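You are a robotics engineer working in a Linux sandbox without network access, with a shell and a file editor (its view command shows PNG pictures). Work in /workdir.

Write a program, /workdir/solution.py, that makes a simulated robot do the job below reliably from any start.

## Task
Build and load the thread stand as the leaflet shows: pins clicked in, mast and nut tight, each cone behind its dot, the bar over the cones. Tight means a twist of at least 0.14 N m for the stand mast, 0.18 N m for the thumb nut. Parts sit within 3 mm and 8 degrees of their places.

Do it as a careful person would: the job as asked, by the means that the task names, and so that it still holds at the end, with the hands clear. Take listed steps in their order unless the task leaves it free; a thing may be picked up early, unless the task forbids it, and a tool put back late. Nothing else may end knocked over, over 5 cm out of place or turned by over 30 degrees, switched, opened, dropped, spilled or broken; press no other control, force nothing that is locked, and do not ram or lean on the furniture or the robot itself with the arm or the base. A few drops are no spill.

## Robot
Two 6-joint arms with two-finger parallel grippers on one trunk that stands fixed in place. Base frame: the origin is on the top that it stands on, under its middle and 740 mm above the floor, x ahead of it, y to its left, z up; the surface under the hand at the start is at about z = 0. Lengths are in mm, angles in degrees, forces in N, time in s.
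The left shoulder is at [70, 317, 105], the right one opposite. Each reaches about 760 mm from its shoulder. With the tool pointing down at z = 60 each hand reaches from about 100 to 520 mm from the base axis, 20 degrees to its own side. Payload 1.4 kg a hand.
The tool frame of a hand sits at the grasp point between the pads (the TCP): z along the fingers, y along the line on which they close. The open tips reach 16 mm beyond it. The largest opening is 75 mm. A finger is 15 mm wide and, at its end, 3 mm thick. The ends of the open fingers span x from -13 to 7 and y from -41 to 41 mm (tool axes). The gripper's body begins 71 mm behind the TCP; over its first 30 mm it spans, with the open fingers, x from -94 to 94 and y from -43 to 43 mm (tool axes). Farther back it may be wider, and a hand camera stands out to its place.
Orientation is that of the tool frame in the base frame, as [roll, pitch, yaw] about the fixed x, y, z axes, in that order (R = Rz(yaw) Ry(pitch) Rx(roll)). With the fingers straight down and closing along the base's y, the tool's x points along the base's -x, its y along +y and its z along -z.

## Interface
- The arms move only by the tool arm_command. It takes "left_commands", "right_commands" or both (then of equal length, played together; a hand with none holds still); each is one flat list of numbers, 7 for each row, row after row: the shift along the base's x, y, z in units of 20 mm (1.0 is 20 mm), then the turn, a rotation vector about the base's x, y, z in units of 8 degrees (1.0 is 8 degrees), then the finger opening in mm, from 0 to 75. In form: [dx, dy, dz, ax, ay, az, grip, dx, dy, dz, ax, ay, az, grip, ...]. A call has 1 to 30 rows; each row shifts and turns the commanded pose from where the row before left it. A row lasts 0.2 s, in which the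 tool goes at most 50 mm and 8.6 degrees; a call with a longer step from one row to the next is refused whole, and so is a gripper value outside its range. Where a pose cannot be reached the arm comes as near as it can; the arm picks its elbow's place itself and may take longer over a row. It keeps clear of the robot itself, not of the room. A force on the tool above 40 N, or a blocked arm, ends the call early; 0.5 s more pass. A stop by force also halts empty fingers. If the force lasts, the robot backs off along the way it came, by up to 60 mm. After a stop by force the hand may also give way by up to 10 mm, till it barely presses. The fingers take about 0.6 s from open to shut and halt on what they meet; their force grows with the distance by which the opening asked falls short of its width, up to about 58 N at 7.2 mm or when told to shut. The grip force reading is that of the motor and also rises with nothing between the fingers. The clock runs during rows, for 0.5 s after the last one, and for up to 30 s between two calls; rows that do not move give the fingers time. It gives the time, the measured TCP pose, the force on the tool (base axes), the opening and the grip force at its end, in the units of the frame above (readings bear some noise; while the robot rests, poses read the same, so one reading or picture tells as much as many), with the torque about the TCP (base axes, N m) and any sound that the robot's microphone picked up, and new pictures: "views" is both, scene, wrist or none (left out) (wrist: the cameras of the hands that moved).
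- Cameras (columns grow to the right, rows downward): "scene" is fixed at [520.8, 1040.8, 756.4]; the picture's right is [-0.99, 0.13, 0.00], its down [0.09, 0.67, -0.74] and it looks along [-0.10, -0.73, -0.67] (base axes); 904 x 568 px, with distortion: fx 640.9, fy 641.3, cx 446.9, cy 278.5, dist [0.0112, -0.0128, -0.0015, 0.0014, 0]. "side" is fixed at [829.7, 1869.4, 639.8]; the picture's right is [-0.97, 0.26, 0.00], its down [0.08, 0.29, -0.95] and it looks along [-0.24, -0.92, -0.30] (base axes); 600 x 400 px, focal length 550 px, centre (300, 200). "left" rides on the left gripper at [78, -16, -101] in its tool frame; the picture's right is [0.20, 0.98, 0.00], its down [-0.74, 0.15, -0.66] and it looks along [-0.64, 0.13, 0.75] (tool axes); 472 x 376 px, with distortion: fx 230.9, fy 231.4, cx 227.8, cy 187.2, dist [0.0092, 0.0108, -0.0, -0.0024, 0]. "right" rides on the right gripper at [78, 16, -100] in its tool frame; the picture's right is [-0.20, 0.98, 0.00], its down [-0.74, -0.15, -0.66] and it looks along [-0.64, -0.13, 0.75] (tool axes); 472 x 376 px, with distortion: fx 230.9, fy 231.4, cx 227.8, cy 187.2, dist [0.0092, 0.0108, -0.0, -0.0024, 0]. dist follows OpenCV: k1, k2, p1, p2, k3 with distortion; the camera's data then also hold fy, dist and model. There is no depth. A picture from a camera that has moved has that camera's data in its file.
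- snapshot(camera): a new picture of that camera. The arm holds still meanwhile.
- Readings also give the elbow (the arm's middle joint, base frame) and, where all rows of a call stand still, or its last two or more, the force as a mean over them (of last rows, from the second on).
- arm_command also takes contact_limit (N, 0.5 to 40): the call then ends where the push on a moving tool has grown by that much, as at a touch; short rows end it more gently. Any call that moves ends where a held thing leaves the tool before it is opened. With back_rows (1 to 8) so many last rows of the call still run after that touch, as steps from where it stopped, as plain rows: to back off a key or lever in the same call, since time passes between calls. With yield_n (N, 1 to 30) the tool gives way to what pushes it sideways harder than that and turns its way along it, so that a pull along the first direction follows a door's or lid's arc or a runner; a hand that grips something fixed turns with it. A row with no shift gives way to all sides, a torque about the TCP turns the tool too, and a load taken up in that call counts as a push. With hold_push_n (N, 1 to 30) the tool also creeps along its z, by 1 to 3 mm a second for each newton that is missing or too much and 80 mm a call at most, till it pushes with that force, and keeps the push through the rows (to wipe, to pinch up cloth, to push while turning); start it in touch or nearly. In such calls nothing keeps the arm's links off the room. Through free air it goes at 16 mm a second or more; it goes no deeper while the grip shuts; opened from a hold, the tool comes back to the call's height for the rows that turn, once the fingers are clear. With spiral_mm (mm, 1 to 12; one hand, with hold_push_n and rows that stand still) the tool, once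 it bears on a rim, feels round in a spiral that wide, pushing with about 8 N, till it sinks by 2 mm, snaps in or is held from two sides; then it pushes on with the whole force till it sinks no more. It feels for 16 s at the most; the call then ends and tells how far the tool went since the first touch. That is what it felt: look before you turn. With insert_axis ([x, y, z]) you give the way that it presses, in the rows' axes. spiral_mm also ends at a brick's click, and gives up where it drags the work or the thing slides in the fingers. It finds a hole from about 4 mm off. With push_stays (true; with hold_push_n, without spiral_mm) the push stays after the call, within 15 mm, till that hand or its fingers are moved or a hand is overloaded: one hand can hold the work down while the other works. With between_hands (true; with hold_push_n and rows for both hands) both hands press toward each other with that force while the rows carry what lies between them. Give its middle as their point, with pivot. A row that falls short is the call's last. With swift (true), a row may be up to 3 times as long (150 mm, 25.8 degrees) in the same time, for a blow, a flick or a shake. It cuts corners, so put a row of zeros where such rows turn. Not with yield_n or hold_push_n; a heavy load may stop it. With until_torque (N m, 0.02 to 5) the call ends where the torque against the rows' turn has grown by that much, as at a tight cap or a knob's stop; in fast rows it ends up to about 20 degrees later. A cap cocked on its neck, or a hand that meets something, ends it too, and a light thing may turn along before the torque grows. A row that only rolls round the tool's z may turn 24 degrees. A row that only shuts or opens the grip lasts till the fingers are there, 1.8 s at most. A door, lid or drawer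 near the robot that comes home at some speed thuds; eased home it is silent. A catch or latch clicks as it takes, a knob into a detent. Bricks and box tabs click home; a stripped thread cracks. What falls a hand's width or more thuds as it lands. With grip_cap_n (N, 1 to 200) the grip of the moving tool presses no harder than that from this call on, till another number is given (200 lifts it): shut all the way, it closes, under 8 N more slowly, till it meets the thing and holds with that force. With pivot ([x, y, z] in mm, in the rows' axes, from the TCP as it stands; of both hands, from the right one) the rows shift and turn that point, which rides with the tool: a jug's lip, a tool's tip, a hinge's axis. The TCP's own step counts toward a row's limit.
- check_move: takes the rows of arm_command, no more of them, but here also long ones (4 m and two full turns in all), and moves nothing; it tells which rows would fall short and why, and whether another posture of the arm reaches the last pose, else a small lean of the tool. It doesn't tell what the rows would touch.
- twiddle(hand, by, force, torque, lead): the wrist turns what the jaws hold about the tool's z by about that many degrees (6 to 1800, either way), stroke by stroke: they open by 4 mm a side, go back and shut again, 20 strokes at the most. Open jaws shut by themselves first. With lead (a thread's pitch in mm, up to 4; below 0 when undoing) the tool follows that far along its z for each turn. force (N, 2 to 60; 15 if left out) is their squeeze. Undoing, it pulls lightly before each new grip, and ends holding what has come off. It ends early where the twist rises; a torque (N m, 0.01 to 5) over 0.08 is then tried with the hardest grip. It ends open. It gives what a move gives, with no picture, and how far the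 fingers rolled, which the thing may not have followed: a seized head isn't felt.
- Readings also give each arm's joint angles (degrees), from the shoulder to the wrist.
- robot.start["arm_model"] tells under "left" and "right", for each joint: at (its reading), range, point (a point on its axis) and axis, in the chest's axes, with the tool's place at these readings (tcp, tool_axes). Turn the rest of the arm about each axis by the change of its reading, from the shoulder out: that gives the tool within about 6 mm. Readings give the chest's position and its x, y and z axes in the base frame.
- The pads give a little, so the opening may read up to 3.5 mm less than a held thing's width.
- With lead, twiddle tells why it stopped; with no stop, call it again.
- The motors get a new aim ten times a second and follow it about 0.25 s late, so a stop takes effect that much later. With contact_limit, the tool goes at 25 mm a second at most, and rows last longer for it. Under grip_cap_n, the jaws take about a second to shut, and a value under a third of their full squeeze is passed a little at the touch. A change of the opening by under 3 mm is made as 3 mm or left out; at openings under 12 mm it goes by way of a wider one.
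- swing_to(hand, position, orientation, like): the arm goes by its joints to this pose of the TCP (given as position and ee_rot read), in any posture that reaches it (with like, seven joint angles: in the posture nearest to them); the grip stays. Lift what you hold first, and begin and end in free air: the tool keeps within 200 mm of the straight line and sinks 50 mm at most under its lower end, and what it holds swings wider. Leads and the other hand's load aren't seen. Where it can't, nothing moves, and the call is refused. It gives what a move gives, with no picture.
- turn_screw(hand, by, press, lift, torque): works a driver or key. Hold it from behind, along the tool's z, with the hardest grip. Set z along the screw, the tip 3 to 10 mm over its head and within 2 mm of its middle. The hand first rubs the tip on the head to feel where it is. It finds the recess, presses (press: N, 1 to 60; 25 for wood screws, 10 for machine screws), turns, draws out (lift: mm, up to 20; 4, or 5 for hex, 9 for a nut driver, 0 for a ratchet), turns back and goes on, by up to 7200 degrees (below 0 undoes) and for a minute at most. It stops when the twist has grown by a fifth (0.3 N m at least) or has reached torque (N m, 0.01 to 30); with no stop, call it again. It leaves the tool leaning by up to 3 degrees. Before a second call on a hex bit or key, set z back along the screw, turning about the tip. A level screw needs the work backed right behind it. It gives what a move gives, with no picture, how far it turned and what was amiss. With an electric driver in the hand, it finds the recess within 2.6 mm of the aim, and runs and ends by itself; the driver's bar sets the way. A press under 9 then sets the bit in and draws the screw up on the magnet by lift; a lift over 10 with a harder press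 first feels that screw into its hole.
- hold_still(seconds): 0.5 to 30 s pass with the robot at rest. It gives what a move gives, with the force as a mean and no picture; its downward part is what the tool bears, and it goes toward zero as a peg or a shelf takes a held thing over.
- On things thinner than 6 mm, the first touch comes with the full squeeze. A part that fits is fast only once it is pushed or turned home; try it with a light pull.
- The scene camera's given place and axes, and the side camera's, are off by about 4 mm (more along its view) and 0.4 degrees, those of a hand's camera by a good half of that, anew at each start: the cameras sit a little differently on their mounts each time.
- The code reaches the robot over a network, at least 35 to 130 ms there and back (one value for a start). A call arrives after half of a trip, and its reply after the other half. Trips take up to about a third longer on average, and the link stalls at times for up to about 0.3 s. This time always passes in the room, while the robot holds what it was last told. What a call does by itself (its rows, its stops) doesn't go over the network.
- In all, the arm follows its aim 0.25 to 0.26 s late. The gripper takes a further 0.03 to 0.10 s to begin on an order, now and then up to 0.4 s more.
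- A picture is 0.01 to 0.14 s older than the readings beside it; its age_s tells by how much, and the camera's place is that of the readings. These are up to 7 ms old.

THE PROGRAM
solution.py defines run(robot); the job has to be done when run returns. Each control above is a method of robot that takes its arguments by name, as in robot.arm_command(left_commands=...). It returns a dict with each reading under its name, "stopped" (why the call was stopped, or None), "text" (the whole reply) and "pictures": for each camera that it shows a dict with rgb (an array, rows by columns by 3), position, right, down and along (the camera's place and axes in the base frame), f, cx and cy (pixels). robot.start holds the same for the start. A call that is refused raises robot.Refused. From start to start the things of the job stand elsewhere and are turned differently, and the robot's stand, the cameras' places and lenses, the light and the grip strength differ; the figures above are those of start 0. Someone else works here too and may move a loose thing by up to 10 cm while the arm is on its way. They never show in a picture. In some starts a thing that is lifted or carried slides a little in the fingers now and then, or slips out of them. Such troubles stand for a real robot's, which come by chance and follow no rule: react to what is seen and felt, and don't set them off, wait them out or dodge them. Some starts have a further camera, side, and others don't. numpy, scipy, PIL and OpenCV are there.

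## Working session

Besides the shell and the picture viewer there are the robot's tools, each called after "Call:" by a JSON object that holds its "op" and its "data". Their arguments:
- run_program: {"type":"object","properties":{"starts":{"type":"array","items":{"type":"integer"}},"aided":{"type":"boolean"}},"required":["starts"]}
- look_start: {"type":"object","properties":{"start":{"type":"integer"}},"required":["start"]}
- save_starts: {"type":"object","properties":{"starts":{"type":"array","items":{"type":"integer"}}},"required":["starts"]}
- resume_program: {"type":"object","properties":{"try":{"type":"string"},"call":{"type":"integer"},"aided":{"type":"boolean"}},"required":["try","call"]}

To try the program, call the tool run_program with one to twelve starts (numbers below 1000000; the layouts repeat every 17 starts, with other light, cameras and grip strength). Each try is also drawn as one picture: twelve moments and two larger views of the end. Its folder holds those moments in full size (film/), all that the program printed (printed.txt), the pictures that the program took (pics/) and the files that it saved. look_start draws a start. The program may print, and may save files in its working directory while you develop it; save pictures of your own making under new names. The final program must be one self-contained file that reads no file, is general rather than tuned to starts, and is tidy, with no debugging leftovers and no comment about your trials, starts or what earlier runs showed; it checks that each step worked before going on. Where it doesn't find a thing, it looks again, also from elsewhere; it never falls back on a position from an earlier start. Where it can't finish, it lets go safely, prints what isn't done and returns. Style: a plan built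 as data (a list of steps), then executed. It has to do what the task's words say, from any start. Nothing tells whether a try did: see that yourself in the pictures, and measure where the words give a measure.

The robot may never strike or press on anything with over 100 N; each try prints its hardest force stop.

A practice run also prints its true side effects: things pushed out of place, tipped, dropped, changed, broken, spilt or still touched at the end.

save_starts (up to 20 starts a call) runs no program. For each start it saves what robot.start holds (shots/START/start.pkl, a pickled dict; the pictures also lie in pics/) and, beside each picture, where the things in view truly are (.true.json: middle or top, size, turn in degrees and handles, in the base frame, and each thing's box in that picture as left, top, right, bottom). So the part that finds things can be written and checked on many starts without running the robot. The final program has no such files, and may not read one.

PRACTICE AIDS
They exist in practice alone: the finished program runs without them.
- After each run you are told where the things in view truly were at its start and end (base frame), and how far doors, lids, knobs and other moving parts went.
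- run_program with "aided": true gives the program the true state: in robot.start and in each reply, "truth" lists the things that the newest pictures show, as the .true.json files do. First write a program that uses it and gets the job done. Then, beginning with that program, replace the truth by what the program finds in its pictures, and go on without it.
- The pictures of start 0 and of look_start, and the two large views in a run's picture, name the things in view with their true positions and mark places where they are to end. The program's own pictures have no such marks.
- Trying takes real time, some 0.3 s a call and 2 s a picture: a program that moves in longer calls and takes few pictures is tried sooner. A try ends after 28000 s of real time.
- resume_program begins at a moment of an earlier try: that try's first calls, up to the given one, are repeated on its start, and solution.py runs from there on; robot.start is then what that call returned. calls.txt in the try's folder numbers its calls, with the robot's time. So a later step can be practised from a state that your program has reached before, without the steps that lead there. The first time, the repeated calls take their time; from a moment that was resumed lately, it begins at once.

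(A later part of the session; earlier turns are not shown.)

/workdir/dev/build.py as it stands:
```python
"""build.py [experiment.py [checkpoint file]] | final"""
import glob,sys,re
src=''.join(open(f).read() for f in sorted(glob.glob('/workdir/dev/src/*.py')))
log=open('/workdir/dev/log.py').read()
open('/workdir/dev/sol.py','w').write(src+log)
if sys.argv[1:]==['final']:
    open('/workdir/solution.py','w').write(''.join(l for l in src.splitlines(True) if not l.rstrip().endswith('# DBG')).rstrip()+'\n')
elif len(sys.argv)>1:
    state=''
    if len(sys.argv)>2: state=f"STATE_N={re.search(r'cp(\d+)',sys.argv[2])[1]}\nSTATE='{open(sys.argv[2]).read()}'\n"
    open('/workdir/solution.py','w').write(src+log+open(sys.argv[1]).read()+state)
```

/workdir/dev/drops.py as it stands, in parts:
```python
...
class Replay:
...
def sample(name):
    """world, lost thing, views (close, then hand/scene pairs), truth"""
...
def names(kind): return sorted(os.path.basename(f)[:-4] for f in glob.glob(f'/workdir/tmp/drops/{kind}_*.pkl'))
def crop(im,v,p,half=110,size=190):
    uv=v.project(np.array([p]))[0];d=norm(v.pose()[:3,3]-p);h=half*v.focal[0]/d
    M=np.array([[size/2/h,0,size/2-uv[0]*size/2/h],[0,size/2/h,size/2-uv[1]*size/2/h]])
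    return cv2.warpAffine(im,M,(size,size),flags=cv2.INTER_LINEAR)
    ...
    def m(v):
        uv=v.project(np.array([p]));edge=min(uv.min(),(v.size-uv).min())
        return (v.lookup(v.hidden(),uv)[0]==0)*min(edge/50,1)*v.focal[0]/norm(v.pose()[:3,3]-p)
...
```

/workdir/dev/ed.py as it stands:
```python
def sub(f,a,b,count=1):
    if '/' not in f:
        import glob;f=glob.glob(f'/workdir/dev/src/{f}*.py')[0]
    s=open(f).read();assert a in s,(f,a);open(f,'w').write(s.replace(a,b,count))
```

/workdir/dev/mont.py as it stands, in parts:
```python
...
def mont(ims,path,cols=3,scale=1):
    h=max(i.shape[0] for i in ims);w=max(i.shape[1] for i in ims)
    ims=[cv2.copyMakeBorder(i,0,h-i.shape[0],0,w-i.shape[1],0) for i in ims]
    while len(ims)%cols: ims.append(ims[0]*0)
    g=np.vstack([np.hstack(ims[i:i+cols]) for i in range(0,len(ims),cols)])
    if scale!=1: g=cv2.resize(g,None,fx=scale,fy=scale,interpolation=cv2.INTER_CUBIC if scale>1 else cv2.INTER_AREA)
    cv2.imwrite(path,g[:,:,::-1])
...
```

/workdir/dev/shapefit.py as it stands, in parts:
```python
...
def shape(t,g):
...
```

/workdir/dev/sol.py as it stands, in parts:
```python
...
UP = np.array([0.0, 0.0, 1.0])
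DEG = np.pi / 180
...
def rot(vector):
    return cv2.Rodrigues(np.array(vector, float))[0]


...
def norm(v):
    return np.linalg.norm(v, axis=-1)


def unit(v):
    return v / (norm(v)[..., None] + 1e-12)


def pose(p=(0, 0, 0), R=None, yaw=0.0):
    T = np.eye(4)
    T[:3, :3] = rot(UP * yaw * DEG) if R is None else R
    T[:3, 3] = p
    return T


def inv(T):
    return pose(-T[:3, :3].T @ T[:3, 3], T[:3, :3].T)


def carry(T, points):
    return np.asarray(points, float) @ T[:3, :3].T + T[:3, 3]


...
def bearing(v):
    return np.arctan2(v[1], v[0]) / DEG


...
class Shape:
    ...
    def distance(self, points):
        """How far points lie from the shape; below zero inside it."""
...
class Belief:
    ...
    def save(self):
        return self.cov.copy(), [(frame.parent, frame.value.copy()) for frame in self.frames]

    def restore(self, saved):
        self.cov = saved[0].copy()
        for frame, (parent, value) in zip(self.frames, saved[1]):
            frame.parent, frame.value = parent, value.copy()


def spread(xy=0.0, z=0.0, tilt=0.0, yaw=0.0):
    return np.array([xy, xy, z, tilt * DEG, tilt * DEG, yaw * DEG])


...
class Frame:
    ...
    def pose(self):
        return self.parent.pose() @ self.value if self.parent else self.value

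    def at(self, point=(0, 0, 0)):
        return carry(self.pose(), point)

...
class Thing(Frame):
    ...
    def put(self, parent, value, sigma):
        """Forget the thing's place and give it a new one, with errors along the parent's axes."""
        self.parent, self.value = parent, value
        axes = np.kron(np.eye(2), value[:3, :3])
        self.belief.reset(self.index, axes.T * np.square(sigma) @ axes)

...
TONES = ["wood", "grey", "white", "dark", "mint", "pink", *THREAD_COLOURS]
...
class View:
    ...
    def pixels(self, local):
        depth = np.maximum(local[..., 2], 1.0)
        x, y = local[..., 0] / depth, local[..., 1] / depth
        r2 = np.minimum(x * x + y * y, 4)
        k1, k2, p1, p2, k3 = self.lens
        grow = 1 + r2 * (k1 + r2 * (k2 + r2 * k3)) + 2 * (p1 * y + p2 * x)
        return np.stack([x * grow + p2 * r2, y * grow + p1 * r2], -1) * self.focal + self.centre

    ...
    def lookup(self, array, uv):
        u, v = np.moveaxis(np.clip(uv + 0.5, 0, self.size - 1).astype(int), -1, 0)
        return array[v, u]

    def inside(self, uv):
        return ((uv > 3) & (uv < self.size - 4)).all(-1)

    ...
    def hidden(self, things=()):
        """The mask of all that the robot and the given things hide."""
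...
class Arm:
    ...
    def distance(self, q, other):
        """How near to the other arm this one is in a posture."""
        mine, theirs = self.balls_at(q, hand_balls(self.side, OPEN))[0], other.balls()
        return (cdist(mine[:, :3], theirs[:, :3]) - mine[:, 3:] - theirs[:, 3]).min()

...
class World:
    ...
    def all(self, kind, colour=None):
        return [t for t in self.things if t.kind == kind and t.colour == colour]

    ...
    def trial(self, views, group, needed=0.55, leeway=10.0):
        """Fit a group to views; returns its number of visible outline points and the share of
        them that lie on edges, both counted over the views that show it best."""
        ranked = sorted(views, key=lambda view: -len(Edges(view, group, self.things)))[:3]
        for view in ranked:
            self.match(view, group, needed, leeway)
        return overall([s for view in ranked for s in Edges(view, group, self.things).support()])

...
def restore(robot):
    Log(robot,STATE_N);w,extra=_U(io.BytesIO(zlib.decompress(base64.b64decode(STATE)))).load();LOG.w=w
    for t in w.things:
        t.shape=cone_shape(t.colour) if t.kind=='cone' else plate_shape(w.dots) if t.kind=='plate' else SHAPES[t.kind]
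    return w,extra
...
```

```bash
cd /workdir && cat dev/src/80_hands.py dev/src/85_fasten.py
```

```text
# ---------------------------------------------------------------- taking and putting

HOVER = 16.0  # how far above the mouth of its guide a part is brought
SLID = 3.5  # a part that has moved farther in the fingers has lost its place there
# Where to try next when a part has come down on the rim of its guide: ahead of the hand, which its
# camera judges worst, and to its left.
PROBES = [(0, 0), (-1.5, 0), (1.5, 0), (0, 0), (-3, 0), (3, 0), (0, 1.6), (0, -1.6), (-1.8, 1.6),
          (1.8, -1.6), (1.8, 1.6), (-1.8, -1.6), (-4.5, 0), (4.5, 0)]


class Handler(Surveyor):
    """Takes things, brings them to their places by sight and by touch, and lets them go."""

    def grasp(self, thing, reach):
        arm = reach.arm

        def goal(part=0.0):
            return shifted(reach.tool(thing), part * reach.standoff)

        if not self.other(arm).parked:
            self.make_way(self.other(arm), arm.sweep(arm.angles_for(goal(1))[0]))
        self.travel(arm, arm.angles_for(goal(1))[0], reach.gap)
        self.expect(arm, thing)
        self.settle(arm, goal(1), 5, 8)
        self.steer(arm, goal(0.35))
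        self.expect(arm, thing)
        self.steer(arm, goal())
        self.expect(arm, thing, 0.3)
        self.settle(arm, goal(), 2, 2.2)
        self.close_on(reach, thing, reach.grip.squeeze)
        thing.hand_over(arm.tool)
        arm.held, arm.spin, arm.pinch = thing, reach.spin, inv(thing.value)[2, 3]
        self.belief.loosen(thing.index, spread(1, 0.3, 1, bool(thing.shape.slabs)))
        self.centre_in_hand(arm)

    def take(self, thing, reach):
        arm = reach.arm
        self.grasp(thing, reach)
        T = arm.tool.pose()
        self.steer(arm, shifted(T, LIFT * UP + reach.grip.drawback * np.cross(UP, T[:3, 1])), push=0)
        arm.doubt += 2
        self.check_hold(arm)
        if arm.slide() > SLID:
            self.steer(arm, shifted(arm.tool.pose(), arm.slide() * UP), push=0)

    def expect(self, arm, thing, needed=0.45):
        """Make sure that the hand's camera shows a thing where it is believed to be."""
        count, share = self.look(arm.side).support.get(thing, (0, 0))
        if count >= 10 and share < needed * thing.plainness:
            raise Astray(thing)

    def close_on(self, reach, thing, squeeze):
        arm = reach.arm
        self.set_grip(arm, 0, grip_cap_n=squeeze)
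        note("closed", thing.name, arm.gap, inv(thing.pose()) @ arm.tool.pose())  # DBG
        if not -6 < arm.gap - reach.grip.width < 0.1 * reach.grip.width:
            raise Astray(thing)

    def check_hold(self, arm):
        """Look whether the thing is still in the hand and where, and the plate still in its place."""
        thing = arm.held
        if arm.gap < GRIPS[thing.kind].width - 8:
            raise Slipped(thing)
        self.belief.loosen(thing.index, spread(z=0.5))
        view = self.look(arm.side)
        note("inhand", inv(thing.value), arm.gap, "%d/%.2f" % view.support.get(thing))  # DBG
        count, share = view.support.get(self.plate, (0, 0))
        if count >= 60 and share < 0.35 * self.plate.plainness:
            raise Astray(self.plate)

    def holding_at(self, reach, height=0.0, aside=(0, 0, 0)):
        """The tool's pose that has the held thing at some height over its place."""
        arm = reach.arm
        T = reach.place.pose() @ pose(aside, yaw=reach.spin - arm.spin)
        return shifted(T, height * UP) @ inv(arm.held.value)

    def offset(self, reach):
        """Where the held thing's foot is, seen from its place, with z up."""
        T = reach.place.pose()
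        return carry(inv(pose(T[:3, 3]) if lying(T) else T), reach.arm.held.at())

    def bring(self, reach, height):
        arm = reach.arm
        self.travel(arm, arm.angles_for(self.holding_at(reach, height))[0])
        self.check_hold(arm)

    def second_opinion(self, reach):
        """Let the other cameras see how the held thing stands to its place."""
        arm, thing = reach.arm, reach.arm.held
        self.belief.loosen(thing.index, spread(3, 2, 2.5))
        self.centre_in_hand(arm)
        self.look("scene")
        points = np.vstack([thing.at(), reach.place.pose()[:3, 3]])
        self.overlook([self.other(arm)], points, np.ones(2))
        self.busy = arm
        self.check_hold(arm)

    def enter(self, reach, mouth):
        """Bring the held thing into the mouth of its guide. If it has slid in the fingers or does
        not go in at the first few tries, it gets a look from the side."""
        arm = reach.arm
        self.bring(reach, mouth + HOVER)
        if arm.slide() < SLID and self.probe(reach, mouth, PROBES[:3]):
            return
        self.steer(arm, self.holding_at(reach, mouth + HOVER))
        self.second_opinion(reach)
        self.bring(reach, mouth + HOVER)
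        if not self.probe(reach, mouth, PROBES):
            raise Trouble(f"the {arm.held.name} did not find its way in")

    def probe(self, reach, mouth, spots):
        """Lower the held thing at one spot after the other; returns whether it went in."""
        arm, thing, self.sounds = reach.arm, reach.arm.held, ""
        self.steer(arm, self.holding_at(reach, mouth + 8))
        self.check_hold(arm)
        for ahead, left in spots:
            aside = ahead * towards(reach.spin) + left * towards(reach.spin + 90)
            for _ in range(4):
                self.alight(arm, self.holding_at(reach, mouth + 4.5, aside))
                if norm((self.offset(reach) - aside)[:2]) < 1.1:
                    break
            before = self.offset(reach)  # DBG
            here, below = arm.angles_for(np.array([self.holding_at(reach, z, aside)
                                                   for z in (self.offset(reach)[2], mouth - 8)]))
            self.proceed(arm, arm.aim + np.outer(np.linspace(0.2, 1, 5), below - here))
            felt = self.offset(reach)  # DBG
            self.check_hold(arm)
            depth = mouth - self.offset(reach)[2]
            R = rot(-UP * reach.spin * DEG)  # DBG
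            note("probe", thing.kind, (ahead, left), R @ before - mouth * UP, R @ felt - mouth * UP, R @ self.offset(reach) - mouth * UP, arm.force[2])  # DBG
            if depth > 2.4:
                return True
            if depth < -2:
                thing.value = thing.value @ pose(depth * UP)
            self.steer(arm, self.holding_at(reach, mouth + 7), push=0)
        return False

    def lower(self, reach):
        """Go on down, in short steps, till the held thing bears on something."""
        height = self.offset(reach)[2]
        for _ in range(12):
            goal = max(height - 12, -2)
            self.steer(reach.arm, self.holding_at(reach, goal), 8, push=0)
            before, height = height, self.offset(reach)[2]
            note("lower", self.offset(reach), reach.arm.force)  # DBG
            if height < 1.5 or height > (before + goal) / 2:
                return

    def settle_in(self, reach, height, sigma):
        """From now on the held thing counts as standing at its place."""
        arm, place = reach.arm, reach.place
        arm.held.put(place.parent, place.value @ pose(height * UP), sigma)
        arm.held, arm.doubt = None, arm.doubt + 2

    def let_go(self, reach):
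        arm = reach.arm
        if arm.grip == 0:
            self.relax(arm)
            self.set_grip(arm, reach.grip.loose)
        arm.refuge = shifted(arm.tool.pose(), reach.standoff)
        self.steer(arm, arm.refuge)

    def set_down(self, reach, mouth=0.0):
        """Put the held thing on the table, or into a socket that is so deep."""
        if mouth:
            self.enter(reach, mouth)
            self.lower(reach)
            self.settle_in(reach, self.offset(reach)[2], spread(0.4, 1.5, 0.5))
        else:
            self.bring(reach, 25)
            self.lower(reach)
            self.settle_in(reach, 0, spread(3, 0.1, 0.03, 2))
        self.let_go(reach)
        self.look(reach.arm.side)

    def drop_gently(self, arm):
        """Lower the held thing till it touches whatever is below, and open the hand."""
        for height in np.arange(arm.held.at()[2], -5, -20.0):
            if self.play(arm, self.line(arm, shifted(arm.tool.pose(), -min(height + 5, 20) * UP)),
                         contact_limit=12):
                break
        arm.held.hand_over(self.table)
        arm.held, arm.refuge = None, None
        self.back_off(arm)

    def back_off(self, arm):
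        """Stop pressing, open an empty hand and go back to free air."""
        self.relax(arm)
        if not arm.held and arm.grip < arm.gap - 2:
            self.set_grip(arm, arm.gap + 20)
        with contextlib.suppress(Trouble):
            self.steer(arm, shifted(arm.tool.pose(), 40 * UP) if arm.refuge is None else arm.refuge)


# ---------------------------------------------------------------- fastening

TIGHT = {"mast": 0.14, "nut": 0.18}  # N m
TWIST_MARGIN = 0.08
# Points on the edges of the shut fingers, from their tip back.
PUSHER = np.array([(0, 0, 17.0)] + [(x, side * y, z) for z, far, y in
                                    ((17, -5, 3), (11, -10.5, 4), (5, -16, 5), (-1, -21.5, 6), (-7, -27, 7))
                                    for x in (5, far) for side in (-1, 1)])


class Builder(Handler):
    """Fastens the parts that are in their places."""

    def arc(self, reach, thing, start, end, lift=0.0, **options):
        """Turn the hand about a thing's axis from one spin to another, lifted on the way."""
        spins = np.linspace(start, end, 2 + int(abs(end - start) / 5))[1:]
        poses = np.array([reach.tool(thing, spin) for spin in spins])
        poses[:-3, 2, 3] += lift
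        self.follow(reach.arm, reach.arm.angles_for(poses), **options)

    def stroke_ends(self, reach, thing):
        """The spins between which the hand can turn freely about a thing."""
        space = Space(self, reach.arm, reach.gap, work=(thing, thing.pose()))
        ends = []
        for sense in (1, -1):
            spins = reach.spin + sense * np.arange(0, 61, 5)
            merit = comfort(space, np.array([reach.tool(thing, spin) for spin in spins]))
            free = np.cumprod(merit[1:] >= min(0, reach.merit - 2)).sum()
            ends.append(spins[max(free, 3)])
        return ends

    def screw(self, reach, thing, seat):
        """Turn a part clockwise, stroke by stroke, till two strokes in a row end against its seat.
        The squeeze is such that the pads slip before the thread comes to harm."""
        arm, grip, spin = reach.arm, reach.grip, reach.spin
        first, last = self.stroke_ends(reach, thing)
        idle, tight, squeeze = [], 0, grip.squeeze
        for stroke in range(45):
            push = 2 * (stroke < 3)
            self.arc(reach, thing, spin, last, pace=16 if tight or push else 28, push=push)
            twist = arm.torque[2] - np.median(idle or [0.1])
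            note("stroke", spin, last, twist, arm.torque[2], arm.force, thing.value[:3, 3])  # DBG
            tight = tight + 1 if twist > TIGHT[thing.kind] + TWIST_MARGIN else 0
            if not tight and twist > 0.15:
                squeeze += 5
            if push or twist > 0.1:
                self.relax(arm)
            self.set_grip(arm, grip.loose)
            spin = reach.spin if tight == 2 else min(last + 30, first) if tight else first
            self.arc(reach, thing, last, spin, 4, pace=38)
            idle.append(-arm.torque[2])
            self.belief.loosen(thing.index, spread(z=0.5))
            self.expect(arm, thing, 0.3)
            if tight == 2:
                if thing.value[2, 3] > seat + 2.5:
                    raise Trouble(f"the {thing.name} binds above its seat")
                return
            self.settle(arm, reach.tool(thing, spin), 2, 1.5)
            self.close_on(reach, thing, squeeze)
        raise Trouble(f"the {thing.name} does not get tight")

    def centre(self, reach):
        """Set a part that has some play down again till it stands in the middle of its place."""
        for allowed in np.linspace(0.9, 1.8, 11):
            self.check_hold(reach.arm)
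            note("centre", self.offset(reach))  # DBG
            if norm(self.offset(reach)[:2]) < allowed:
                return
            self.steer(reach.arm, self.holding_at(reach, 9))
            self.alight(reach.arm, self.holding_at(reach, 4))
            self.lower(reach)

    def skew(self, bar):
        """By how much the bar is turned from the row of the cones."""
        return wrap(bearing((inv(self.plate.pose()) @ bar.pose())[:3, 0]), 180)

    def shove(self, bar, turn):
        """The arm and the tool's poses with which shut fingers best turn the bar on the mast."""
        best, T = (-99.0, None, None), bar.pose()
        turns = np.linspace(-4 * np.sign(turn), turn, 3 + int(abs(turn) / 5))
        for arm in self.arms.values():
            spaces = [Space(self, arm, 0, alone=True, work=(bar, T @ pose(yaw=turns[k] + 5 * np.sign(turn))))
                      for k in (0, -1)]
            for end, lean in itertools.product((-125, -95, 95, 125), (20, 30, 40)):
                side = np.sign(end * turn)
                poses = []
                for P in (T @ pose(yaw=angle) for angle in turns):
                    tip = carry(P, (side * 11, end, -7))
                    heading = bearing(tip - arm_base(arm.side))
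                    tool = tool_pose((0, 0, 0), heading, lean)
                    finger = carry(tool, PUSHER)
                    finger = finger[finger[:, 2] < finger[:, 2].min() + 17]
                    out = side * P[:3, 0]
                    poses.append(shifted(tool, tip - finger[0] - out * ((finger - finger[0]) @ out).min()))
                poses = np.array([shifted(poses[0], 35 * UP), *poses, shifted(poses[-1], 35 * UP)])
                merit = min(comfort(spaces[0], poses[:2]).min(), comfort(spaces[1], poses[-2:]).min(),
                            ease(arm.angles_for(poses)).min() + 6) + 0.03 * abs(end) \
                    + 4 * (unit(poses[-2, :3, 2] * [1, 1, 0]) @ -out)
                best = max(best, (merit, arm, poses), key=lambda entry: entry[0])
        note("shove", turn, best[0], best[1].side, best[2][1], best[2][-2])  # DBG
        if best[0] < -30:
            raise Trouble("no arm can turn the bar")
        return best[1:]

    def swivel(self, bar):
        """Push the bar round till it lies over the cones."""
        for allowed in np.linspace(1.5, 4, 7):
            self.look("scene")
            skew = self.skew(bar)
            note("skew", skew, bar.value)  # DBG
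            if abs(skew) < allowed:
                return
            turn = -skew * (0.92 if abs(skew) > 15 else 1)
            arm, poses = self.shove(bar, turn)
            self.travel(arm, arm.angles_for(poses[0])[0], 0)
            self.look(arm.side)
            self.steer(arm, poses[1])
            self.follow(arm, arm.angles_for(poses[2:-1]), 4)
            bar.value = bar.value @ pose(yaw=turn)
            self.belief.loosen(bar.index, spread(0.2, 0, 0.5, 4))
            self.steer(arm, poses[-3])
            self.steer(arm, shifted(arm.tool.pose(), 35 * UP))
            self.look(arm.side)
        raise Trouble("the bar does not stay over the cones")

    def click(self, reach):
        """Press a part down harder and harder till it clicks home."""
        arm, rest = reach.arm, reach.arm.aim
        for _ in range(14):
            note("click", arm.force, self.offset(reach))  # DBG
            if ("snap" in self.sounds or arm.force[2] > 33
                    or self.play(arm, arm.aim + np.outer((0.5, 1), arm.give(arm.q, 3)))):
                break
        self.play(arm, rows_along(arm.side, arm.aim, [rest], 20))
```

```bash
cd /workdir && cat dev/src/60_move.py; cat tmp/e12.py; cat dev/rp.py
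```

```text
# ---------------------------------------------------------------- keeping clear

BACK_OF_TABLE = 350.0  # in the plate's frame
TRAVEL_MARGIN = 18.0
ELBOW_ROOM = 130.0  # between an arm that is about to work and the other one


class Space:
    """The room that one arm has with its fingers at some gap. With work (a thing and a pose for it),
    the empty hand is at that thing, and its fingertips may come close to what lies under it."""

    def __init__(self, world, arm, gap, floor=0.0, alone=False, work=None):
        self.arm, self.floor = arm, floor
        self.hand, poses = hand_balls(arm.side, gap), {t: t.pose() for t in world.things}
        if work:
            poses.update([work])
        elif arm.held:
            balls = arm.held.shape.balls()
            balls[:, :3] = carry(arm.held.value, balls[:, :3])
            self.hand = np.vstack([self.hand, balls])
            del poses[arm.held]
        self.slack = np.r_[(self.hand[:, 2] > -10) * 9.0 * bool(work), np.zeros(LINK_BALLS)]
        self.solids = {t: (inv(T), t.shape, bool(work) and t.shape.distance(
            carry(inv(T), [work[1][:3, 3]]))[0] < 15) for t, T in poses.items()}
        self.back = inv(world.plate.pose())[0] if world.plate else np.zeros(4)
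        other = world.other(arm)
        balls = shoulder_balls(other.side) if alone else other.balls()
        self.robot = np.vstack([POLE_BALLS + [0, 0, 0, 12], balls + [0, 0, 0, 24],
                                guard_balls(other.side)])

    def gaps(self, q):
        """For rows of readings, the least distances from the table and from each thing, and then
        from the floor that was asked for, the robot and the shunned postures."""
        balls = self.arm.balls_at(q, self.hand)
        centres, radii = balls[..., :3].reshape(-1, 3), balls[..., 3].ravel()
        slack = np.tile(self.slack, len(balls))
        solid = np.full((1 + len(self.solids), len(centres)), 999.0)
        solid[0] = np.minimum(centres[:, 2] + slack, BACK_OF_TABLE - centres @ self.back[:3] - self.back[3])
        for row, (to_local, shape, under) in zip(solid[1:], self.solids.values()):
            local = carry(to_local, centres)
            near = ((local[:, 2] < shape.height + radii + 40)
                    & (norm(local[:, :2]) < shape.radius + radii + 40))
            if near.any():
                row[near] = shape.distance(local[near]) + under * slack[near]
        solid = (solid - radii).reshape(len(solid), len(balls), -1).min(2)
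        count = len(self.hand)
        hand = balls[:, :count]
        low = (hand[..., 2] - hand[..., 3] + self.slack[:count]).min(1) - self.floor
        outer = np.concatenate([hand[:, ::3], balls[:, count - 1:-3]], 1)
        apart = cdist(outer[..., :3].reshape(-1, 3), self.robot[:, :3]) - self.robot[:, 3]
        apart = (apart.min(1).reshape(len(balls), -1) - outer[..., 3]).min(1)
        guard = np.tile(guard_balls(self.arm.side), (len(balls), 1, 1))
        own = np.concatenate([balls[:, -10:] + [0, 0, 0, 10], guard], 1)
        inner = (norm(hand[:, :, None, :3] - own[:, None, :, :3]) - hand[:, :, None, 3]
                 - own[:, None, :, 3]).min((1, 2))
        shunned = 2.5 * cdist(q, self.arm.shunned).min(1, initial=99) - 15
        return np.c_[solid.T, low, apart, inner, shunned]

    def clearance(self, q):
        """The least distance from anything, for rows of readings; -99 where out of range."""
        q = np.atleast_2d(q)
        out, valid = np.full(len(q), -99.0), joint_margin(q) > 1.5
        if valid.any():
            out[valid] = self.gaps(q[valid]).min(1)
        return out

    def marks(self, q):
        """A few points of the arm, side by side, whose shift measures the length of a move."""
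        balls = self.arm.balls_at(q, np.array([(0, 0, 0, 0), (80, 0, -100, 0), (0, 60, -60, 0)]))
        return balls[:, [0, 1, 2, 5], :3].reshape(len(balls), -1) / 2

    def passable(self, a, b, margin, ends):
        """Whether the straight way in joint space is clear. Near an end whose gaps are tight, half
        the margin will do, and less still for what makes them so."""
        length = norm(np.diff(self.marks(np.linspace(a, b, 5)), axis=0)).sum()
        t = np.linspace(0, 1, 3 + int(length / 9))[:, None]
        ramps = np.minimum(ends[0] + 0.12 * length * t, ends[1] + 0.12 * length * (1 - t)) - 1
        needed = np.minimum(ramps, ramps[:, :-4].min(1, keepdims=True).clip(margin / 2, margin))
        q = a + t * (b - a)
        return all((self.gaps(q[k::4]) > needed[k::4]).all() for k in range(min(4, len(q))))

    def route(self, start, goal, rng, margin=TRAVEL_MARGIN):
        """A short clear chain of postures over a random road map, or None. Each link that proves
        blocked makes those like it dearer."""
        ends = self.gaps(np.array([start, goal]))
        if self.passable(start, goal, margin, ends):
            return [goal]
        near = []
        for T in self.arm.tool_at(np.array([start, goal])):
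            for k in range(70):
                by = rng.normal(size=3) * k * [0.8, 0.8, 0] + UP * rng.uniform(10, 50 + 2 * k)
                lean = -T[:3, 1] * rng.uniform(0, 0.5 * k) * DEG + UP * rng.normal() * k * 0.4 * DEG
                near.append(shifted(turned(T, lean, T[:3, 3]), by))
        nodes = np.vstack([self.arm.angles_for(np.array(near)), postures(self.arm, rng, 250)])
        nodes = np.vstack([start, goal, nodes[self.clearance(nodes) > margin + 3]])
        ends = np.vstack([ends, np.full((len(nodes), ends.shape[1]), 99)])
        marks = self.marks(nodes)
        apart, clear = cdist(marks, marks) + 0.6 * cdist(nodes, nodes), set()
        cost, likeness = 25 + apart * (1 + apart / 3000), np.exp(-apart / 100)
        for _ in range(500):
            length, before = dijkstra(cost, indices=1, return_predecessors=True)
            if not np.isfinite(length[0]):
                break
            chain = [0]
            while chain[-1] != 1:
                chain.append(before[chain[-1]])
            for a, b in zip(chain, chain[1:]):
                if (a, b) not in clear and not self.passable(*nodes[[a, b]], margin, ends[[a, b]]):
                    alike = np.outer(likeness[a], likeness[b])
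                    cost += 40 * (alike + alike.T)
                    cost[a, b] = cost[b, a] = np.inf
                    break
                clear.add((a, b))
            else:
                return list(nodes[chain[1:]])
        return None


def postures(arm, rng, count, heights=(130, 380), reach=(170, 520), pitches=(5, 65)):
    """Random postures with the fingers' closing line level."""
    azimuth = -SIGN[arm.side] * rng.uniform(-75, 100, count)
    poses = [tool_pose(arm_base(arm.side) * [1, 1, 0] + rng.uniform(*reach) * towards(a)
                       + UP * rng.uniform(*heights), a + rng.normal() * 35, rng.uniform(*pitches))
             for a in azimuth]
    q = arm.angles_for(np.array(poses))
    return q[(joint_margin(q) > 4) & (q[:, 1] > -40)]


# ---------------------------------------------------------------- moving

def rows_along(side, start, path, pace):
    """The angles at which the rows end that lead through a list of angles, easing in and out."""
    fine = np.vstack([start] + [np.linspace(a, b, 2 + int(np.abs(b - a).max() * 2))[1:]
                                for a, b in zip([start, *path], path)])
    T = forward(side, fine)[0]
    turns = Rotation.from_matrix(T[1:, :3, :3] @ T[:-1, :3, :3].transpose(0, 2, 1)).magnitude()
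    steps = np.maximum(norm(np.diff(T[:, :3, 3], axis=0)), turns / DEG * 5.5)
    steps = np.maximum(steps, np.abs(np.diff(fine, axis=0)).max(1) * 4.5) + 1e-9
    way = np.r_[0, np.cumsum(steps)]
    middle = way[1:] - steps / 2
    speed = np.minimum(pace, np.sqrt(40 + 22 * np.minimum(middle, way[-1] - middle)))
    clock = np.r_[0, np.cumsum(steps / speed)]
    ticks = np.linspace(0, clock[-1], 2 + int(clock[-1]))[1:]
    return np.stack([np.interp(ticks, clock, angles) for angles in fine.T], 1)


def commands(side, start, ends, grip):
    T = forward(side, np.vstack([start, ends]))[0]
    turns = Rotation.from_matrix(T[1:, :3, :3] @ T[:-1, :3, :3].transpose(0, 2, 1)).as_rotvec()
    rows = np.c_[np.diff(T[:, :3, 3], axis=0) / 20, turns / DEG / 8, np.full(len(ends), grip)]
    return {f"{side}_commands": rows.ravel().tolist()}


class Mover(World):
    """Moves the arms: along planned routes, along lines, and in fine steps."""

    def __init__(self, robot):
        super().__init__(robot)
        self.rng, self.busy = np.random.default_rng(0), self.arms["right"]

    def play(self, arm, ends, **options):
        """Command one row for each set of angles; returns why the robot stopped short, if it did."""
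        self.busy = arm
        for k in range(0, len(ends), 30):
            part = ends[k:k + 30]
            reply = self.call("arm_command", **options, **commands(arm.side, arm.aim, part, arm.grip))
            arm.aim = part[-1]
            if reply["stopped"] or "out of reach" in reply["text"]:
                arm.aim = arm.q.copy()
                return reply["stopped"] or "out of reach"
        return None

    def proceed(self, arm, ends):
        stop = self.play(arm, ends)
        if stop == "out of reach":
            arm.shunned = np.vstack([arm.shunned, arm.q])
        if stop and "left the tool" in stop:
            if arm.held:
                raise Slipped(arm.held)
        elif stop:
            raise Trouble(f"the {arm.side} arm fell short ({stop})")

    def follow(self, arm, path, pace=40.0, push=None):
        """Go through a list of angles, leading each joint by the lag of its friction. With push,
        the hand is expected to bear on something, and presses down by that much."""
        aims, before, moved = [], arm.q, np.abs(path[-1] - arm.q).max()
        for q in path:
            way = np.sign(q - before) * (np.abs(q - before) > 0.04)
            arm.way, before = np.where(way, way, arm.way / 2), q
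            aims.append(q + arm.lag * arm.way + arm.give(q, push or 0))
        self.proceed(arm, rows_along(arm.side, arm.aim, aims, pace))
        if push is None:
            arm.learn((path[-1] - arm.q).clip(-1.5, 1.5), way, moved)

    def set_grip(self, arm, gap, **options):
        arm.grip = float(np.clip(gap, 0, OPEN))
        self.play(arm, arm.aim[None], **options)

    def relax(self, arm):
        """Stop pressing and twisting."""
        arm.way = np.zeros(6)
        self.play(arm, rows_along(arm.side, arm.aim, [arm.q], 20))

    def line(self, arm, T):
        """Readings along the straight line from the tool's pose to T."""
        start = arm.tool.pose()
        count = 1 + int(norm(T[:3, 3] - start[:3, 3]) / 10 + angle_between(start, T) / 4)
        q = arm.angles_for(np.array([blend(start, T, (k + 1) / count) for k in range(count)]))
        if joint_margin(q).min() < 0:
            raise Trouble(f"the {arm.side} arm cannot reach along its line")
        return q

    def steer(self, arm, T, pace=12.0, push=None):
        self.follow(arm, self.line(arm, T), pace, push)

    def alight(self, arm, T):
        """Come down to T with a run-up in every joint, so that their friction acts the same way
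        each time, and as it will on the way further down."""
        q, above = arm.angles_for(np.array([T, shifted(T, 2 * UP)]))
        self.follow(arm, [above + 0.25 * np.sign(above - q), q], 7)

    def settle(self, arm, T, within, height):
        """Steer until the tool is that near to T, sideways and in height, or nearly so."""
        for leniency in np.linspace(1, 2.2, 9):
            miss = T[:3, 3] - arm.tool.at()
            note("  settle", miss, angle_between(T, arm.tool.pose()))  # DBG
            if max(norm(miss[:2]) / within, abs(miss[2]) / height,
                   angle_between(T, arm.tool.pose()) / 2) < leniency:
                return
            self.steer(arm, T)
        raise Trouble(f"the {arm.side} hand does not get to its place")

    def travel(self, arm, goal, gap=None, floor=0.0, room=ELBOW_ROOM):
        """Go to a posture by a clear route; the other arm makes way if it has to."""
        gap, other = min(arm.gap, OPEN) if gap is None else gap, self.other(arm)
        if joint_margin(goal) < 0:
            raise Blocked(f"the {arm.side} arm does not reach that far")
        for attempt in range(4):
            if attempt == 1 or attempt == 0 and arm.distance(goal, other) < room:
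                self.make_way(other, arm.sweep(goal), floor)
            space = Space(self, arm, max(gap, arm.gap), floor=floor)
            path = space.route(arm.q, goal, self.rng, TRAVEL_MARGIN - 3 * attempt)
            if path:
                arm.parked, arm.refuge = False, None
                if not arm.held:
                    arm.grip = gap
                self.follow(arm, path, 28 if arm.held else 42)
                arm.refuge = arm.tool.pose()
                return
        raise Blocked(f"there is no clear way for the {arm.side} arm")

    def make_way(self, arm, points, floor=0.0):
        """Draw an arm back to a posture far from some points."""
        space = Space(self, arm, arm.gap, floor=floor)
        q = postures(arm, self.rng, 400, (240, 320), (170, 300))
        mine = arm.balls_at(q, space.hand[::-6])[:, :-3, :3]
        apart = cdist(mine.reshape(-1, 3), points).min(1).reshape(len(q), -1)
        merit = (apart.min(1).clip(0, 330) + 0.3 * apart.clip(0, 330).mean(1) - 0.5 * np.abs(q[:, 0] - 10)
                 - 0.4 * np.abs(q[:, 4] - 90) - 0.3 * np.abs(q[:, 5])
                 + 20 * (space.clearance(q) - TRAVEL_MARGIN - 12).clip(None, 0))
        for k in np.argsort(-merit)[:3]:
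            path = space.route(arm.q, q[k], self.rng)
            if path:
                arm.refuge = None
                self.follow(arm, path)
                arm.parked = True
                return

    def rise(self, arm):
        """Lift a hand from its first pose to above all that stands on the table."""
        T, base = arm.tool.pose(), arm_base(arm.side)
        azimuth = bearing(T[:3, 3] - base)
        lifted = tool_pose(T[:3, 3] + 55 * UP, bearing(-T[:3, 0]), 18)
        high = tool_pose(base * [1, 1, 0] + 290 * towards(azimuth) + 265 * UP, azimuth, 35)
        self.follow(arm, [*self.line(arm, lifted), arm.angles_for(high)[0]], 25)

    def vantage(self, arms, points, worth, floor=0.0):
        """The arm and posture from which a hand's camera sees the most worth of some points."""
        best = (0, None, None)
        for arm in arms:
            q = postures(arm, self.rng, 500, (max(floor, 60) + 30, 330), (130, 460), (-20, 50))
            q = q[Space(self, arm, arm.gap, floor=floor).clearance(q) > TRAVEL_MARGIN + 4]
            for angles, T in zip(q, arm.tool_at(q) @ arm.camera.value):
                merit = worth @ sight(T, points) / (1 + norm(angles - arm.q) / 900)
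                best = max(best, (merit, arm, angles), key=lambda entry: entry[0])
        return best[1:]


def sight(camera, points):
    """How well a hand's camera shows points, in the part of its picture clear of the fingers."""
    x, y, z = carry(inv(camera), points).T
    rays = points - camera[:3, 3]
    steep = np.clip(-unit(rays)[:, 2] / 0.6, 0, 1)
    return ((np.abs(x) < 0.9 * z) & (y > -0.7 * z) & (y < -0.2 * z)) * steep \
        * np.clip(380 / norm(rays), 0, 1) ** 2


import traceback
def run(robot):
    if 'STATE' in globals():
        w,x=restore(robot);w.survey=lambda:None
    else:
        r=Log(robot);w=r.w=Job(r)
    try: w.execute(PLAN)
    except Exception as e:
        note('FAIL',traceback.format_exc());print('FAIL',repr(e))
import sys;sys.path.insert(0,'/workdir/dev')
from vt import *
class R: pass
def world_of(L,cls=World):
    r=R();r.start=L[0][2];return cls(r)
def feed(w,e):
    if 'left_position' in e[2]:
        for a in w.arms.values(): a.read(e[2])
def tonepic(v):
    pal=np.array([(128,95,65),(110,110,110),(255,255,255),(0,0,0),(130,200,180),(255,100,170),(230,200,0),(0,160,0),(200,0,0),(0,0,220)],np.uint8)
    im=pal[v.tones()];im[v.hidden()>0]//=2;im[v.hidden()>0,2]+=90;return im
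def aims(L):
    """yield (i, side, aim q, read q, joint torque) from a log, tracking the commanded pose"""
    w=world_of(L);C={s:forward(s,w.arms[s].q)[0][0] for s in SIGN}
    for i,e in enumerate(L[1:],1):
        if 'left_position' not in e[2]: continue
        feed(w,e)
        for s in SIGN:
            rows=e[1].get(s+'_commands')
            if rows is None: continue
            for r in np.reshape(rows,(-1,7)): C[s]=pose(C[s][:3,3]+20*r[:3],rot(r[3:6]*8*DEG)@C[s][:3,:3])
            a=w.arms[s];T,P,A=[x[0] for x in forward(s,a.q)]
            tau=np.cross(A,T[:3,3]-P)@a.force/1000+A@a.torque
            if e[2]['stopped'] or 'out of reach' in e[2]['text']: C[s]=T;continue
            yield i,s,inverse(s,C[s])[0],a.q,tau
import sol as _sol
def load_cp(path):
    import base64,zlib,io
    _sol.LOG=None
    return _sol._U(io.BytesIO(zlib.decompress(base64.b64decode(open(path).read())))).load()
def aims2(L,cp):
    w,_=load_cp(cp);C={s:forward(s,w.arms[s].aim)[0][0] for s in SIGN}
    for i,e in enumerate(L[1:],1):
        if 'left_position' not in e[2]: continue
        feed(w,e)
        for s in SIGN:
            rows=e[1].get(s+'_commands')
            if rows is None: continue
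            for r in np.reshape(rows,(-1,7)): C[s]=pose(C[s][:3,3]+20*r[:3],rot(r[3:6]*8*DEG)@C[s][:3,:3])
            a=w.arms[s];T,P,A=[x[0] for x in forward(s,a.q)]
            yield i,s,inverse(s,C[s])[0],a.q,np.cross(A,T[:3,3]-P)@a.force/1000+A@a.torque
```

```bash
cd /workdir && export OMP_NUM_THREADS=1 && cat > tmp/t75.py <<'EOF'
import sys;sys.path.insert(0,'dev')
from drops import *
for k in 'mast cone bar holder pin nut cushion'.split():
    out=[]
    for n in names(k):
        tr=pickle.load(open(f'tmp/drops/{n}.pkl','rb'))['truth']
        out.append('%s:%d/%d'%(n.split('_',1)[1],tr['tilt'],tr['centre'][2]))
    print(k,' '.join(out))
EOF
python3 tmp/t75.py
```

```text
mast 0_23:0/93 11_22:79/36 13_24:90/24 14_22:88/11 16_23:86/27 1_22:90/24 2_23:85/26 3_22:83/38 5_23:92/30 6_28:0/103 9_34:0/109
cone 0_151:0/54 0_231:81/35 11_128:95/24 11_213:95/24 13_126:0/54 13_99:95/24 14_150:95/24 14_175:0/54 16_104:0/54 16_183:0/54 1_229:95/24 1_97:86/31 2_100:35/56 2_203:95/24 3_147:0/54 5_123:0/54 5_172:0/54 6_125:95/24 6_99:0/54 8_240:96/39 9_110:95/24 9_160:0/54
bar 11_238:0/5 14_254:180/5 1_125:0/5 2_177:0/5 3_173:0/5 5_97:0/5 6_212:0/21 8_112:0/5 9_134:0/5
holder 0_125:0/20 0_174:26/30 11_102:0/20 11_187:0/20 13_152:0/20 13_209:0/20 14_202:19/28 14_99:0/20 16_129:0/20 16_235:0/36 1_151:0/20 1_256:0/20 2_126:0/20 2_254:39/41 3_122:0/20 3_96:0/36 5_197:0/20 5_223:112/19 6_159:0/20 8_137:0/36 8_267:0/20 9_212:34/31
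pin 0_48:90/6 0_73:90/6 11_48:90/6 11_74:90/22 13_49:90/22 13_74:0/51 14_48:90/6 14_73:98/11 16_47:90/6 16_71:0/51 1_47:90/6 1_71:90/6 2_48:90/6 2_74:90/6 3_46:73/17 3_71:90/6 5_48:78/14 5_73:90/22 6_74:99/12 8_62:90/6 8_87:90/6 9_59:102/13 9_84:90/22
nut 0_199:0/9 13_182:90/14 14_124:90/30 16_208:0/9 1_177:22/11 2_228:90/14 5_147:180/9 6_185:180/9 8_214:147/15
cushion 11_161:180/17 13_236:0/17 14_228:30/23 16_157:0/17 1_203:0/17 2_153:0/17 3_199:0/33 5_249:128/19 6_248:0/17 8_187:0/17 9_186:92/19
```

```bash
cd /workdir && export OMP_NUM_THREADS=1 && cat >> dev/src/45_find.py <<'EOF'

BODY_TONES = {"mast": ("white", "grey", "dark"), "cone": ("white",), "nut": ("dark",),
              "cushion": ("white", "grey", "pink")}


class Patches:
    """The patches of a fallen thing's tones in some views: a guide to it in whatever attitude."""

    def __init__(self, views, thing, known, rng):
        self.views, self.shape, self.rng = views, thing.shape, rng
        self.middle = thing.shape.height / 2 * UP
        cloud = rng.uniform(-1, 1, (20000, 3)) * (self.middle + (self.shape.radius, self.shape.radius, 0))
        self.marks = cloud[np.abs(self.shape.distance(cloud + self.middle) + 1.5) < 0.7][:70]
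        tones = [*BODY_TONES.get(thing.kind, ("white", "grey")), thing.colour]
        self.depths = []  # how many pixels deep each lies in a patch; nan where that is not known
        for view in views:
            own = np.isin(view.tones(), [TONES.index(tone) for tone in tones if tone]).astype(np.uint8)
            size = int(70 * view.focal[0] / max(norm(view.pose()[:3, 3] - thing.at() * [1, 1, 0]), 200))
            wide = cv2.dilate(cv2.morphologyEx(own, cv2.MORPH_OPEN, np.ones((size, size))), np.ones((9, 9)))
            unknown = wide | view.hidden(t for t in known if t.kind not in ("plate", "rack"))
            inner, outer = (cv2.distanceTransform(mask, cv2.DIST_L2, 3).clip(0, 999)
                            for mask in (own | unknown, 1 - own | unknown))
            self.depths.append(np.where(unknown, np.nan, inner - outer))

    def cover(self, R, middles):
        """How well the thing covers patches at some poses; each view adds up to 1 or takes it off."""
        points, total = self.marks @ R.transpose(0, 2, 1) + middles[:, None], 0
        broadside = np.prod(np.linalg.svd(self.marks)[1][:2])
        for view, depths in zip(self.views, self.depths):
            local = carry(inv(view.pose()), points)
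            uv, scale = view.pixels(local), local[..., 2] / view.focal[0]
            depth = view.lookup(depths, uv) * scale
            worth = np.where(depth > 0, 1, 0.5 + 1.5 * depth / (8 + np.abs(depth)))
            worth = np.nan_to_num(worth * (view.inside(uv) & (local[..., 2] > 30))).mean(1)
            flat = (uv - uv.mean(1, keepdims=True)) * scale[..., None]
            area = np.sqrt(np.abs(np.linalg.det(flat.transpose(0, 2, 1) @ flat))) / broadside
            total = total + np.where(worth > 0, worth * area ** 0.4, worth)
        return total

    def merit(self, T):
        return self.cover(T[None, :3, :3], carry(T, [self.middle]))[0]

    def poses(self, centre, within, count=3):
        """The unlike poses round a point that cover best, by letting many climb to better ones."""
        def rate(turns, places):
            middles = places - np.outer((self.marks @ turns[:, 2].T).min(0) - 1.5, UP)
            return self.cover(turns, middles) - 0.002 * places[:, 2], middles

        R = Rotation.random(3000, self.rng).as_matrix()
        R[::5] = np.eye(3)
        p = (centre + self.rng.normal(size=(len(R), 3)) * within / 2) * [1, 1, 0]
        merit, middles = rate(R, p)
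        for size in np.geomspace(30, 1.5, 60):
            step = self.rng.normal(size=(len(R), 6)) * size * self.rng.uniform(0.2, 1, (len(R), 1))
            turns = Rotation.from_rotvec(step[:, 3:] * 1.5 * DEG).as_matrix() @ R
            places = np.maximum(p + step[:, :3] * [1, 1, 0.5], (-np.inf, -np.inf, 0))
            merits, lifted = rate(turns, places)
            k = merits > merit
            R[k], p[k], merit[k], middles[k] = turns[k], places[k], merits[k], lifted[k]
            k = np.argsort(-merit)[:max(200, int(0.88 * len(R)))]
            R, p, merit, middles = R[k], p[k], merit[k], middles[k]
        chosen = []
        for k in range(len(R)):
            if all(norm(middles[k] - middles[j]) > 25 or abs(R[k, :, 2] @ R[j, :, 2]) < 0.9 for j in chosen):
                chosen.append(k)
        return [pose(middles[k], turn) @ pose(-self.middle)
                for k in chosen[:count] for turn in attitudes(self.shape, R[k])]


def attitudes(shape, R):
    """The attitudes that a thing may have if it looks like R from afar; its x points downhill."""
    if shape.slabs:
        across = unit(np.cross(R[:, 1], UP))
        return [np.c_[across, R[:, 1], np.cross(across, R[:, 1])]]
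    axes = [R[:, 2], -R[:, 2]] + [UP] * (shape.height < 50)
    return [rot(UP * bearing(z) * DEG) @ rot((0, np.arccos(np.clip(z[2], -1, 1)), 0))
            for z in axes if z[2] > -0.8]

EOF
python3 dev/build.py && cat > tmp/t76.py <<'EOF'
import sys;sys.path.insert(0,'dev')
from drops import *
SIG=[float(x) for x in os.environ.get('SIG','4,4,4').split(',')]
for n in [x for k in sys.argv[1].split(',') for x in (names(k) if '_' not in k else [k])]:
    w,t,V,tr=sample(n);V=[v for v in V if v.name!='scene'][-3:]+V[-1:];t0=time.time()
    P=Patches(V,t,[x for x in w.things if x is not t],w.rng);saved=w.belief.save();O=[]
    err=lambda T:(norm(carry(T,t.shape.height/2*UP)-tr['centre']),np.arccos(T[2,2].clip(-1,1))/DEG)
    for T in P.poses(t.at(),200):
        t.put(w.table,inv(w.table.pose())@T,spread(SIG[0],SIG[1],SIG[2],SIG[2]))
        c,s=w.trial(V,[t],0.4,15)
        O.append((P.merit(T),P.merit(t.pose()),s,c,*err(T),*err(t.pose())));w.belief.restore(saved)
    print(n,tr['tilt'],'%.0fs'%(time.time()-t0));
    for o in sorted(O,key=lambda o:-o[2]*max(o[1],0))[:3]: print('    m%.2f>%.2f s%.2f n%d  e%.0f t%.0f > e%.0f t%.0f'%o)
EOF
python3 tmp/t76.py mast
```

```text
Traceback (most recent call last):
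  File "/workdir/tmp/t76.py", line 8, in <module>
    for T in P.poses(t.at(),200):
             ~~~~~~~^^^^^^^^^^^^
  File "/workdir/dev/sol.py", line 1097, in poses
    for k in chosen[:count] for turn in attitudes(self.shape, R[k])]
                                        ~~~~~~~~~^^^^^^^^^^^^^^^^^^
  File "/workdir/dev/sol.py", line 1105, in attitudes
    axes = [R[:, 2], -R[:, 2]] + [UP] * (shape.height < 50)
                                 ~~~~~^~~~~~~~~~~~~~~~~~~~~
TypeError: can't multiply sequence by non-int of type 'numpy.bool'
```

```bash
cd /workdir && export OMP_NUM_THREADS=1 && python3 - <<'EOF'
import sys;sys.path.insert(0,'dev')
from ed import sub
sub('45',"[R[:, 2], -R[:, 2]] + [UP] * (shape.height < 50)","[R[:, 2], -R[:, 2], UP][:2 if shape.height > 50 else 3]")
EOF
python3 dev/build.py && python3 tmp/t76.py mast
```

```text
mast_0_23 0 2s
    m0.82>0.61 s0.58 n178  e186 t91 > e180 t92
    m0.54>0.78 s0.37 n189  e263 t99 > e255 t95
    m0.73>0.69 s0.39 n174  e268 t99 > e260 t97
mast_11_22 79 2s
    m2.64>2.81 s0.83 n209  e12 t84 > e2 t79
    m2.79>2.87 s0.68 n183  e12 t96 > e18 t100
    m2.15>2.45 s0.66 n148  e46 t105 > e42 t104
mast_13_24 90 2s
    m1.64>1.67 s0.55 n215  e19 t98 > e12 t96
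    m1.74>1.50 s0.50 n168  e13 t94 > e21 t99
    m1.37>1.48 s0.45 n225  e18 t102 > e21 t101
mast_14_22 88 2s
    m2.02>1.80 s0.52 n212  e17 t89 > e15 t90
    m1.62>1.36 s0.59 n209  e12 t93 > e13 t97
    m1.99>1.48 s0.51 n224  e12 t87 > e13 t81
mast_16_23 86 2s
    m2.64>2.53 s0.81 n232  e2 t85 > e3 t88
    m2.48>2.34 s0.55 n235  e2 t95 > e6 t96
    m1.88>1.93 s0.56 n238  e29 t89 > e24 t83
mast_1_22 90 2s
    m2.08>2.13 s0.70 n199  e4 t99 > e4 t96
    m1.82>1.87 s0.62 n173  e29 t94 > e20 t96
    m1.89>1.79 s0.54 n189  e4 t81 > e8 t86
mast_2_23 85 2s
    m3.10>3.15 s0.85 n220  e3 t85 > e3 t85
    m2.89>2.93 s0.62 n237  e3 t95 > e5 t95
    m2.46>2.42 s0.54 n235  e32 t88 > e29 t91
mast_3_22 83 2s
    m2.72>2.88 s0.87 n221  e16 t83 > e4 t82
    m2.50>2.49 s0.62 n241  e16 t97 > e4 t93
    m2.32>2.29 s0.55 n213  e18 t72 > e15 t75
mast_5_23 92 2s
    m3.25>3.10 s0.76 n239  e8 t100 > e3 t97
    m2.67>2.70 s0.70 n215  e33 t102 > e17 t105
    m3.01>2.48 s0.58 n184  e6 t75 > e11 t71
mast_6_28 0 2s
    m0.62>0.84 s0.52 n128  e206 t87 > e210 t92
    m0.60>0.56 s0.46 n135  e266 t89 > e265 t86
    m0.69>0.70 s0.31 n179  e182 t28 > e172 t34
mast_9_34 0 2s
    m0.91>0.90 s0.91 n243  e12 t2 > e2 t0
    m0.76>0.62 s0.63 n256  e26 t29 > e14 t25
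    m0.74>0.39 s0.44 n238  e37 t38 > e39 t41
```

```bash
cd /workdir && export OMP_NUM_THREADS=1 && cat > tmp/t77.py <<'EOF'
import sys;sys.path.insert(0,'dev')
from drops import *
ims=[]
for n in sys.argv[1].split(','):
    w,t,V,tr=sample(n);V=[v for v in V if v.name!='scene'][-3:]+V[-1:];p=np.array(tr['centre'])
    P=Patches(V,t,[x for x in w.things if x is not t],w.rng);print(n,t.at().round(),p)
    for v in V: ims.append(lab(crop(v.raw,v,p,float(sys.argv[2]),200),n[:9]+v.name[0]))
    for v,D in zip(V,P.depths):
        im=np.zeros(D.shape+(3,),np.uint8);im[D>0]=255;im[np.isnan(D)]=(0,0,160);ims.append(crop(im,v,p,float(sys.argv[2]),200))
mont(ims,'tmp/m.png',8)
EOF
python3 tmp/t77.py mast_0_23,mast_6_28,mast_9_34,mast_13_24,mast_14_22,mast_1_22 125
```

```text
mast_0_23 [370. 295.  72.] [297. 341.  93.]
mast_6_28 [253.   1.  66.] [185. -31. 103.]
mast_9_34 [ 439. -150.   58.] [ 375. -116.  109.]
mast_13_24 [ 439. -100.   59.] [ 469. -103.   24.]
mast_14_22 [ 439. -199.   57.] [ 528. -187.   11.]
mast_1_22 [ 443. -100.   60.] [466. -92.  24.]
```

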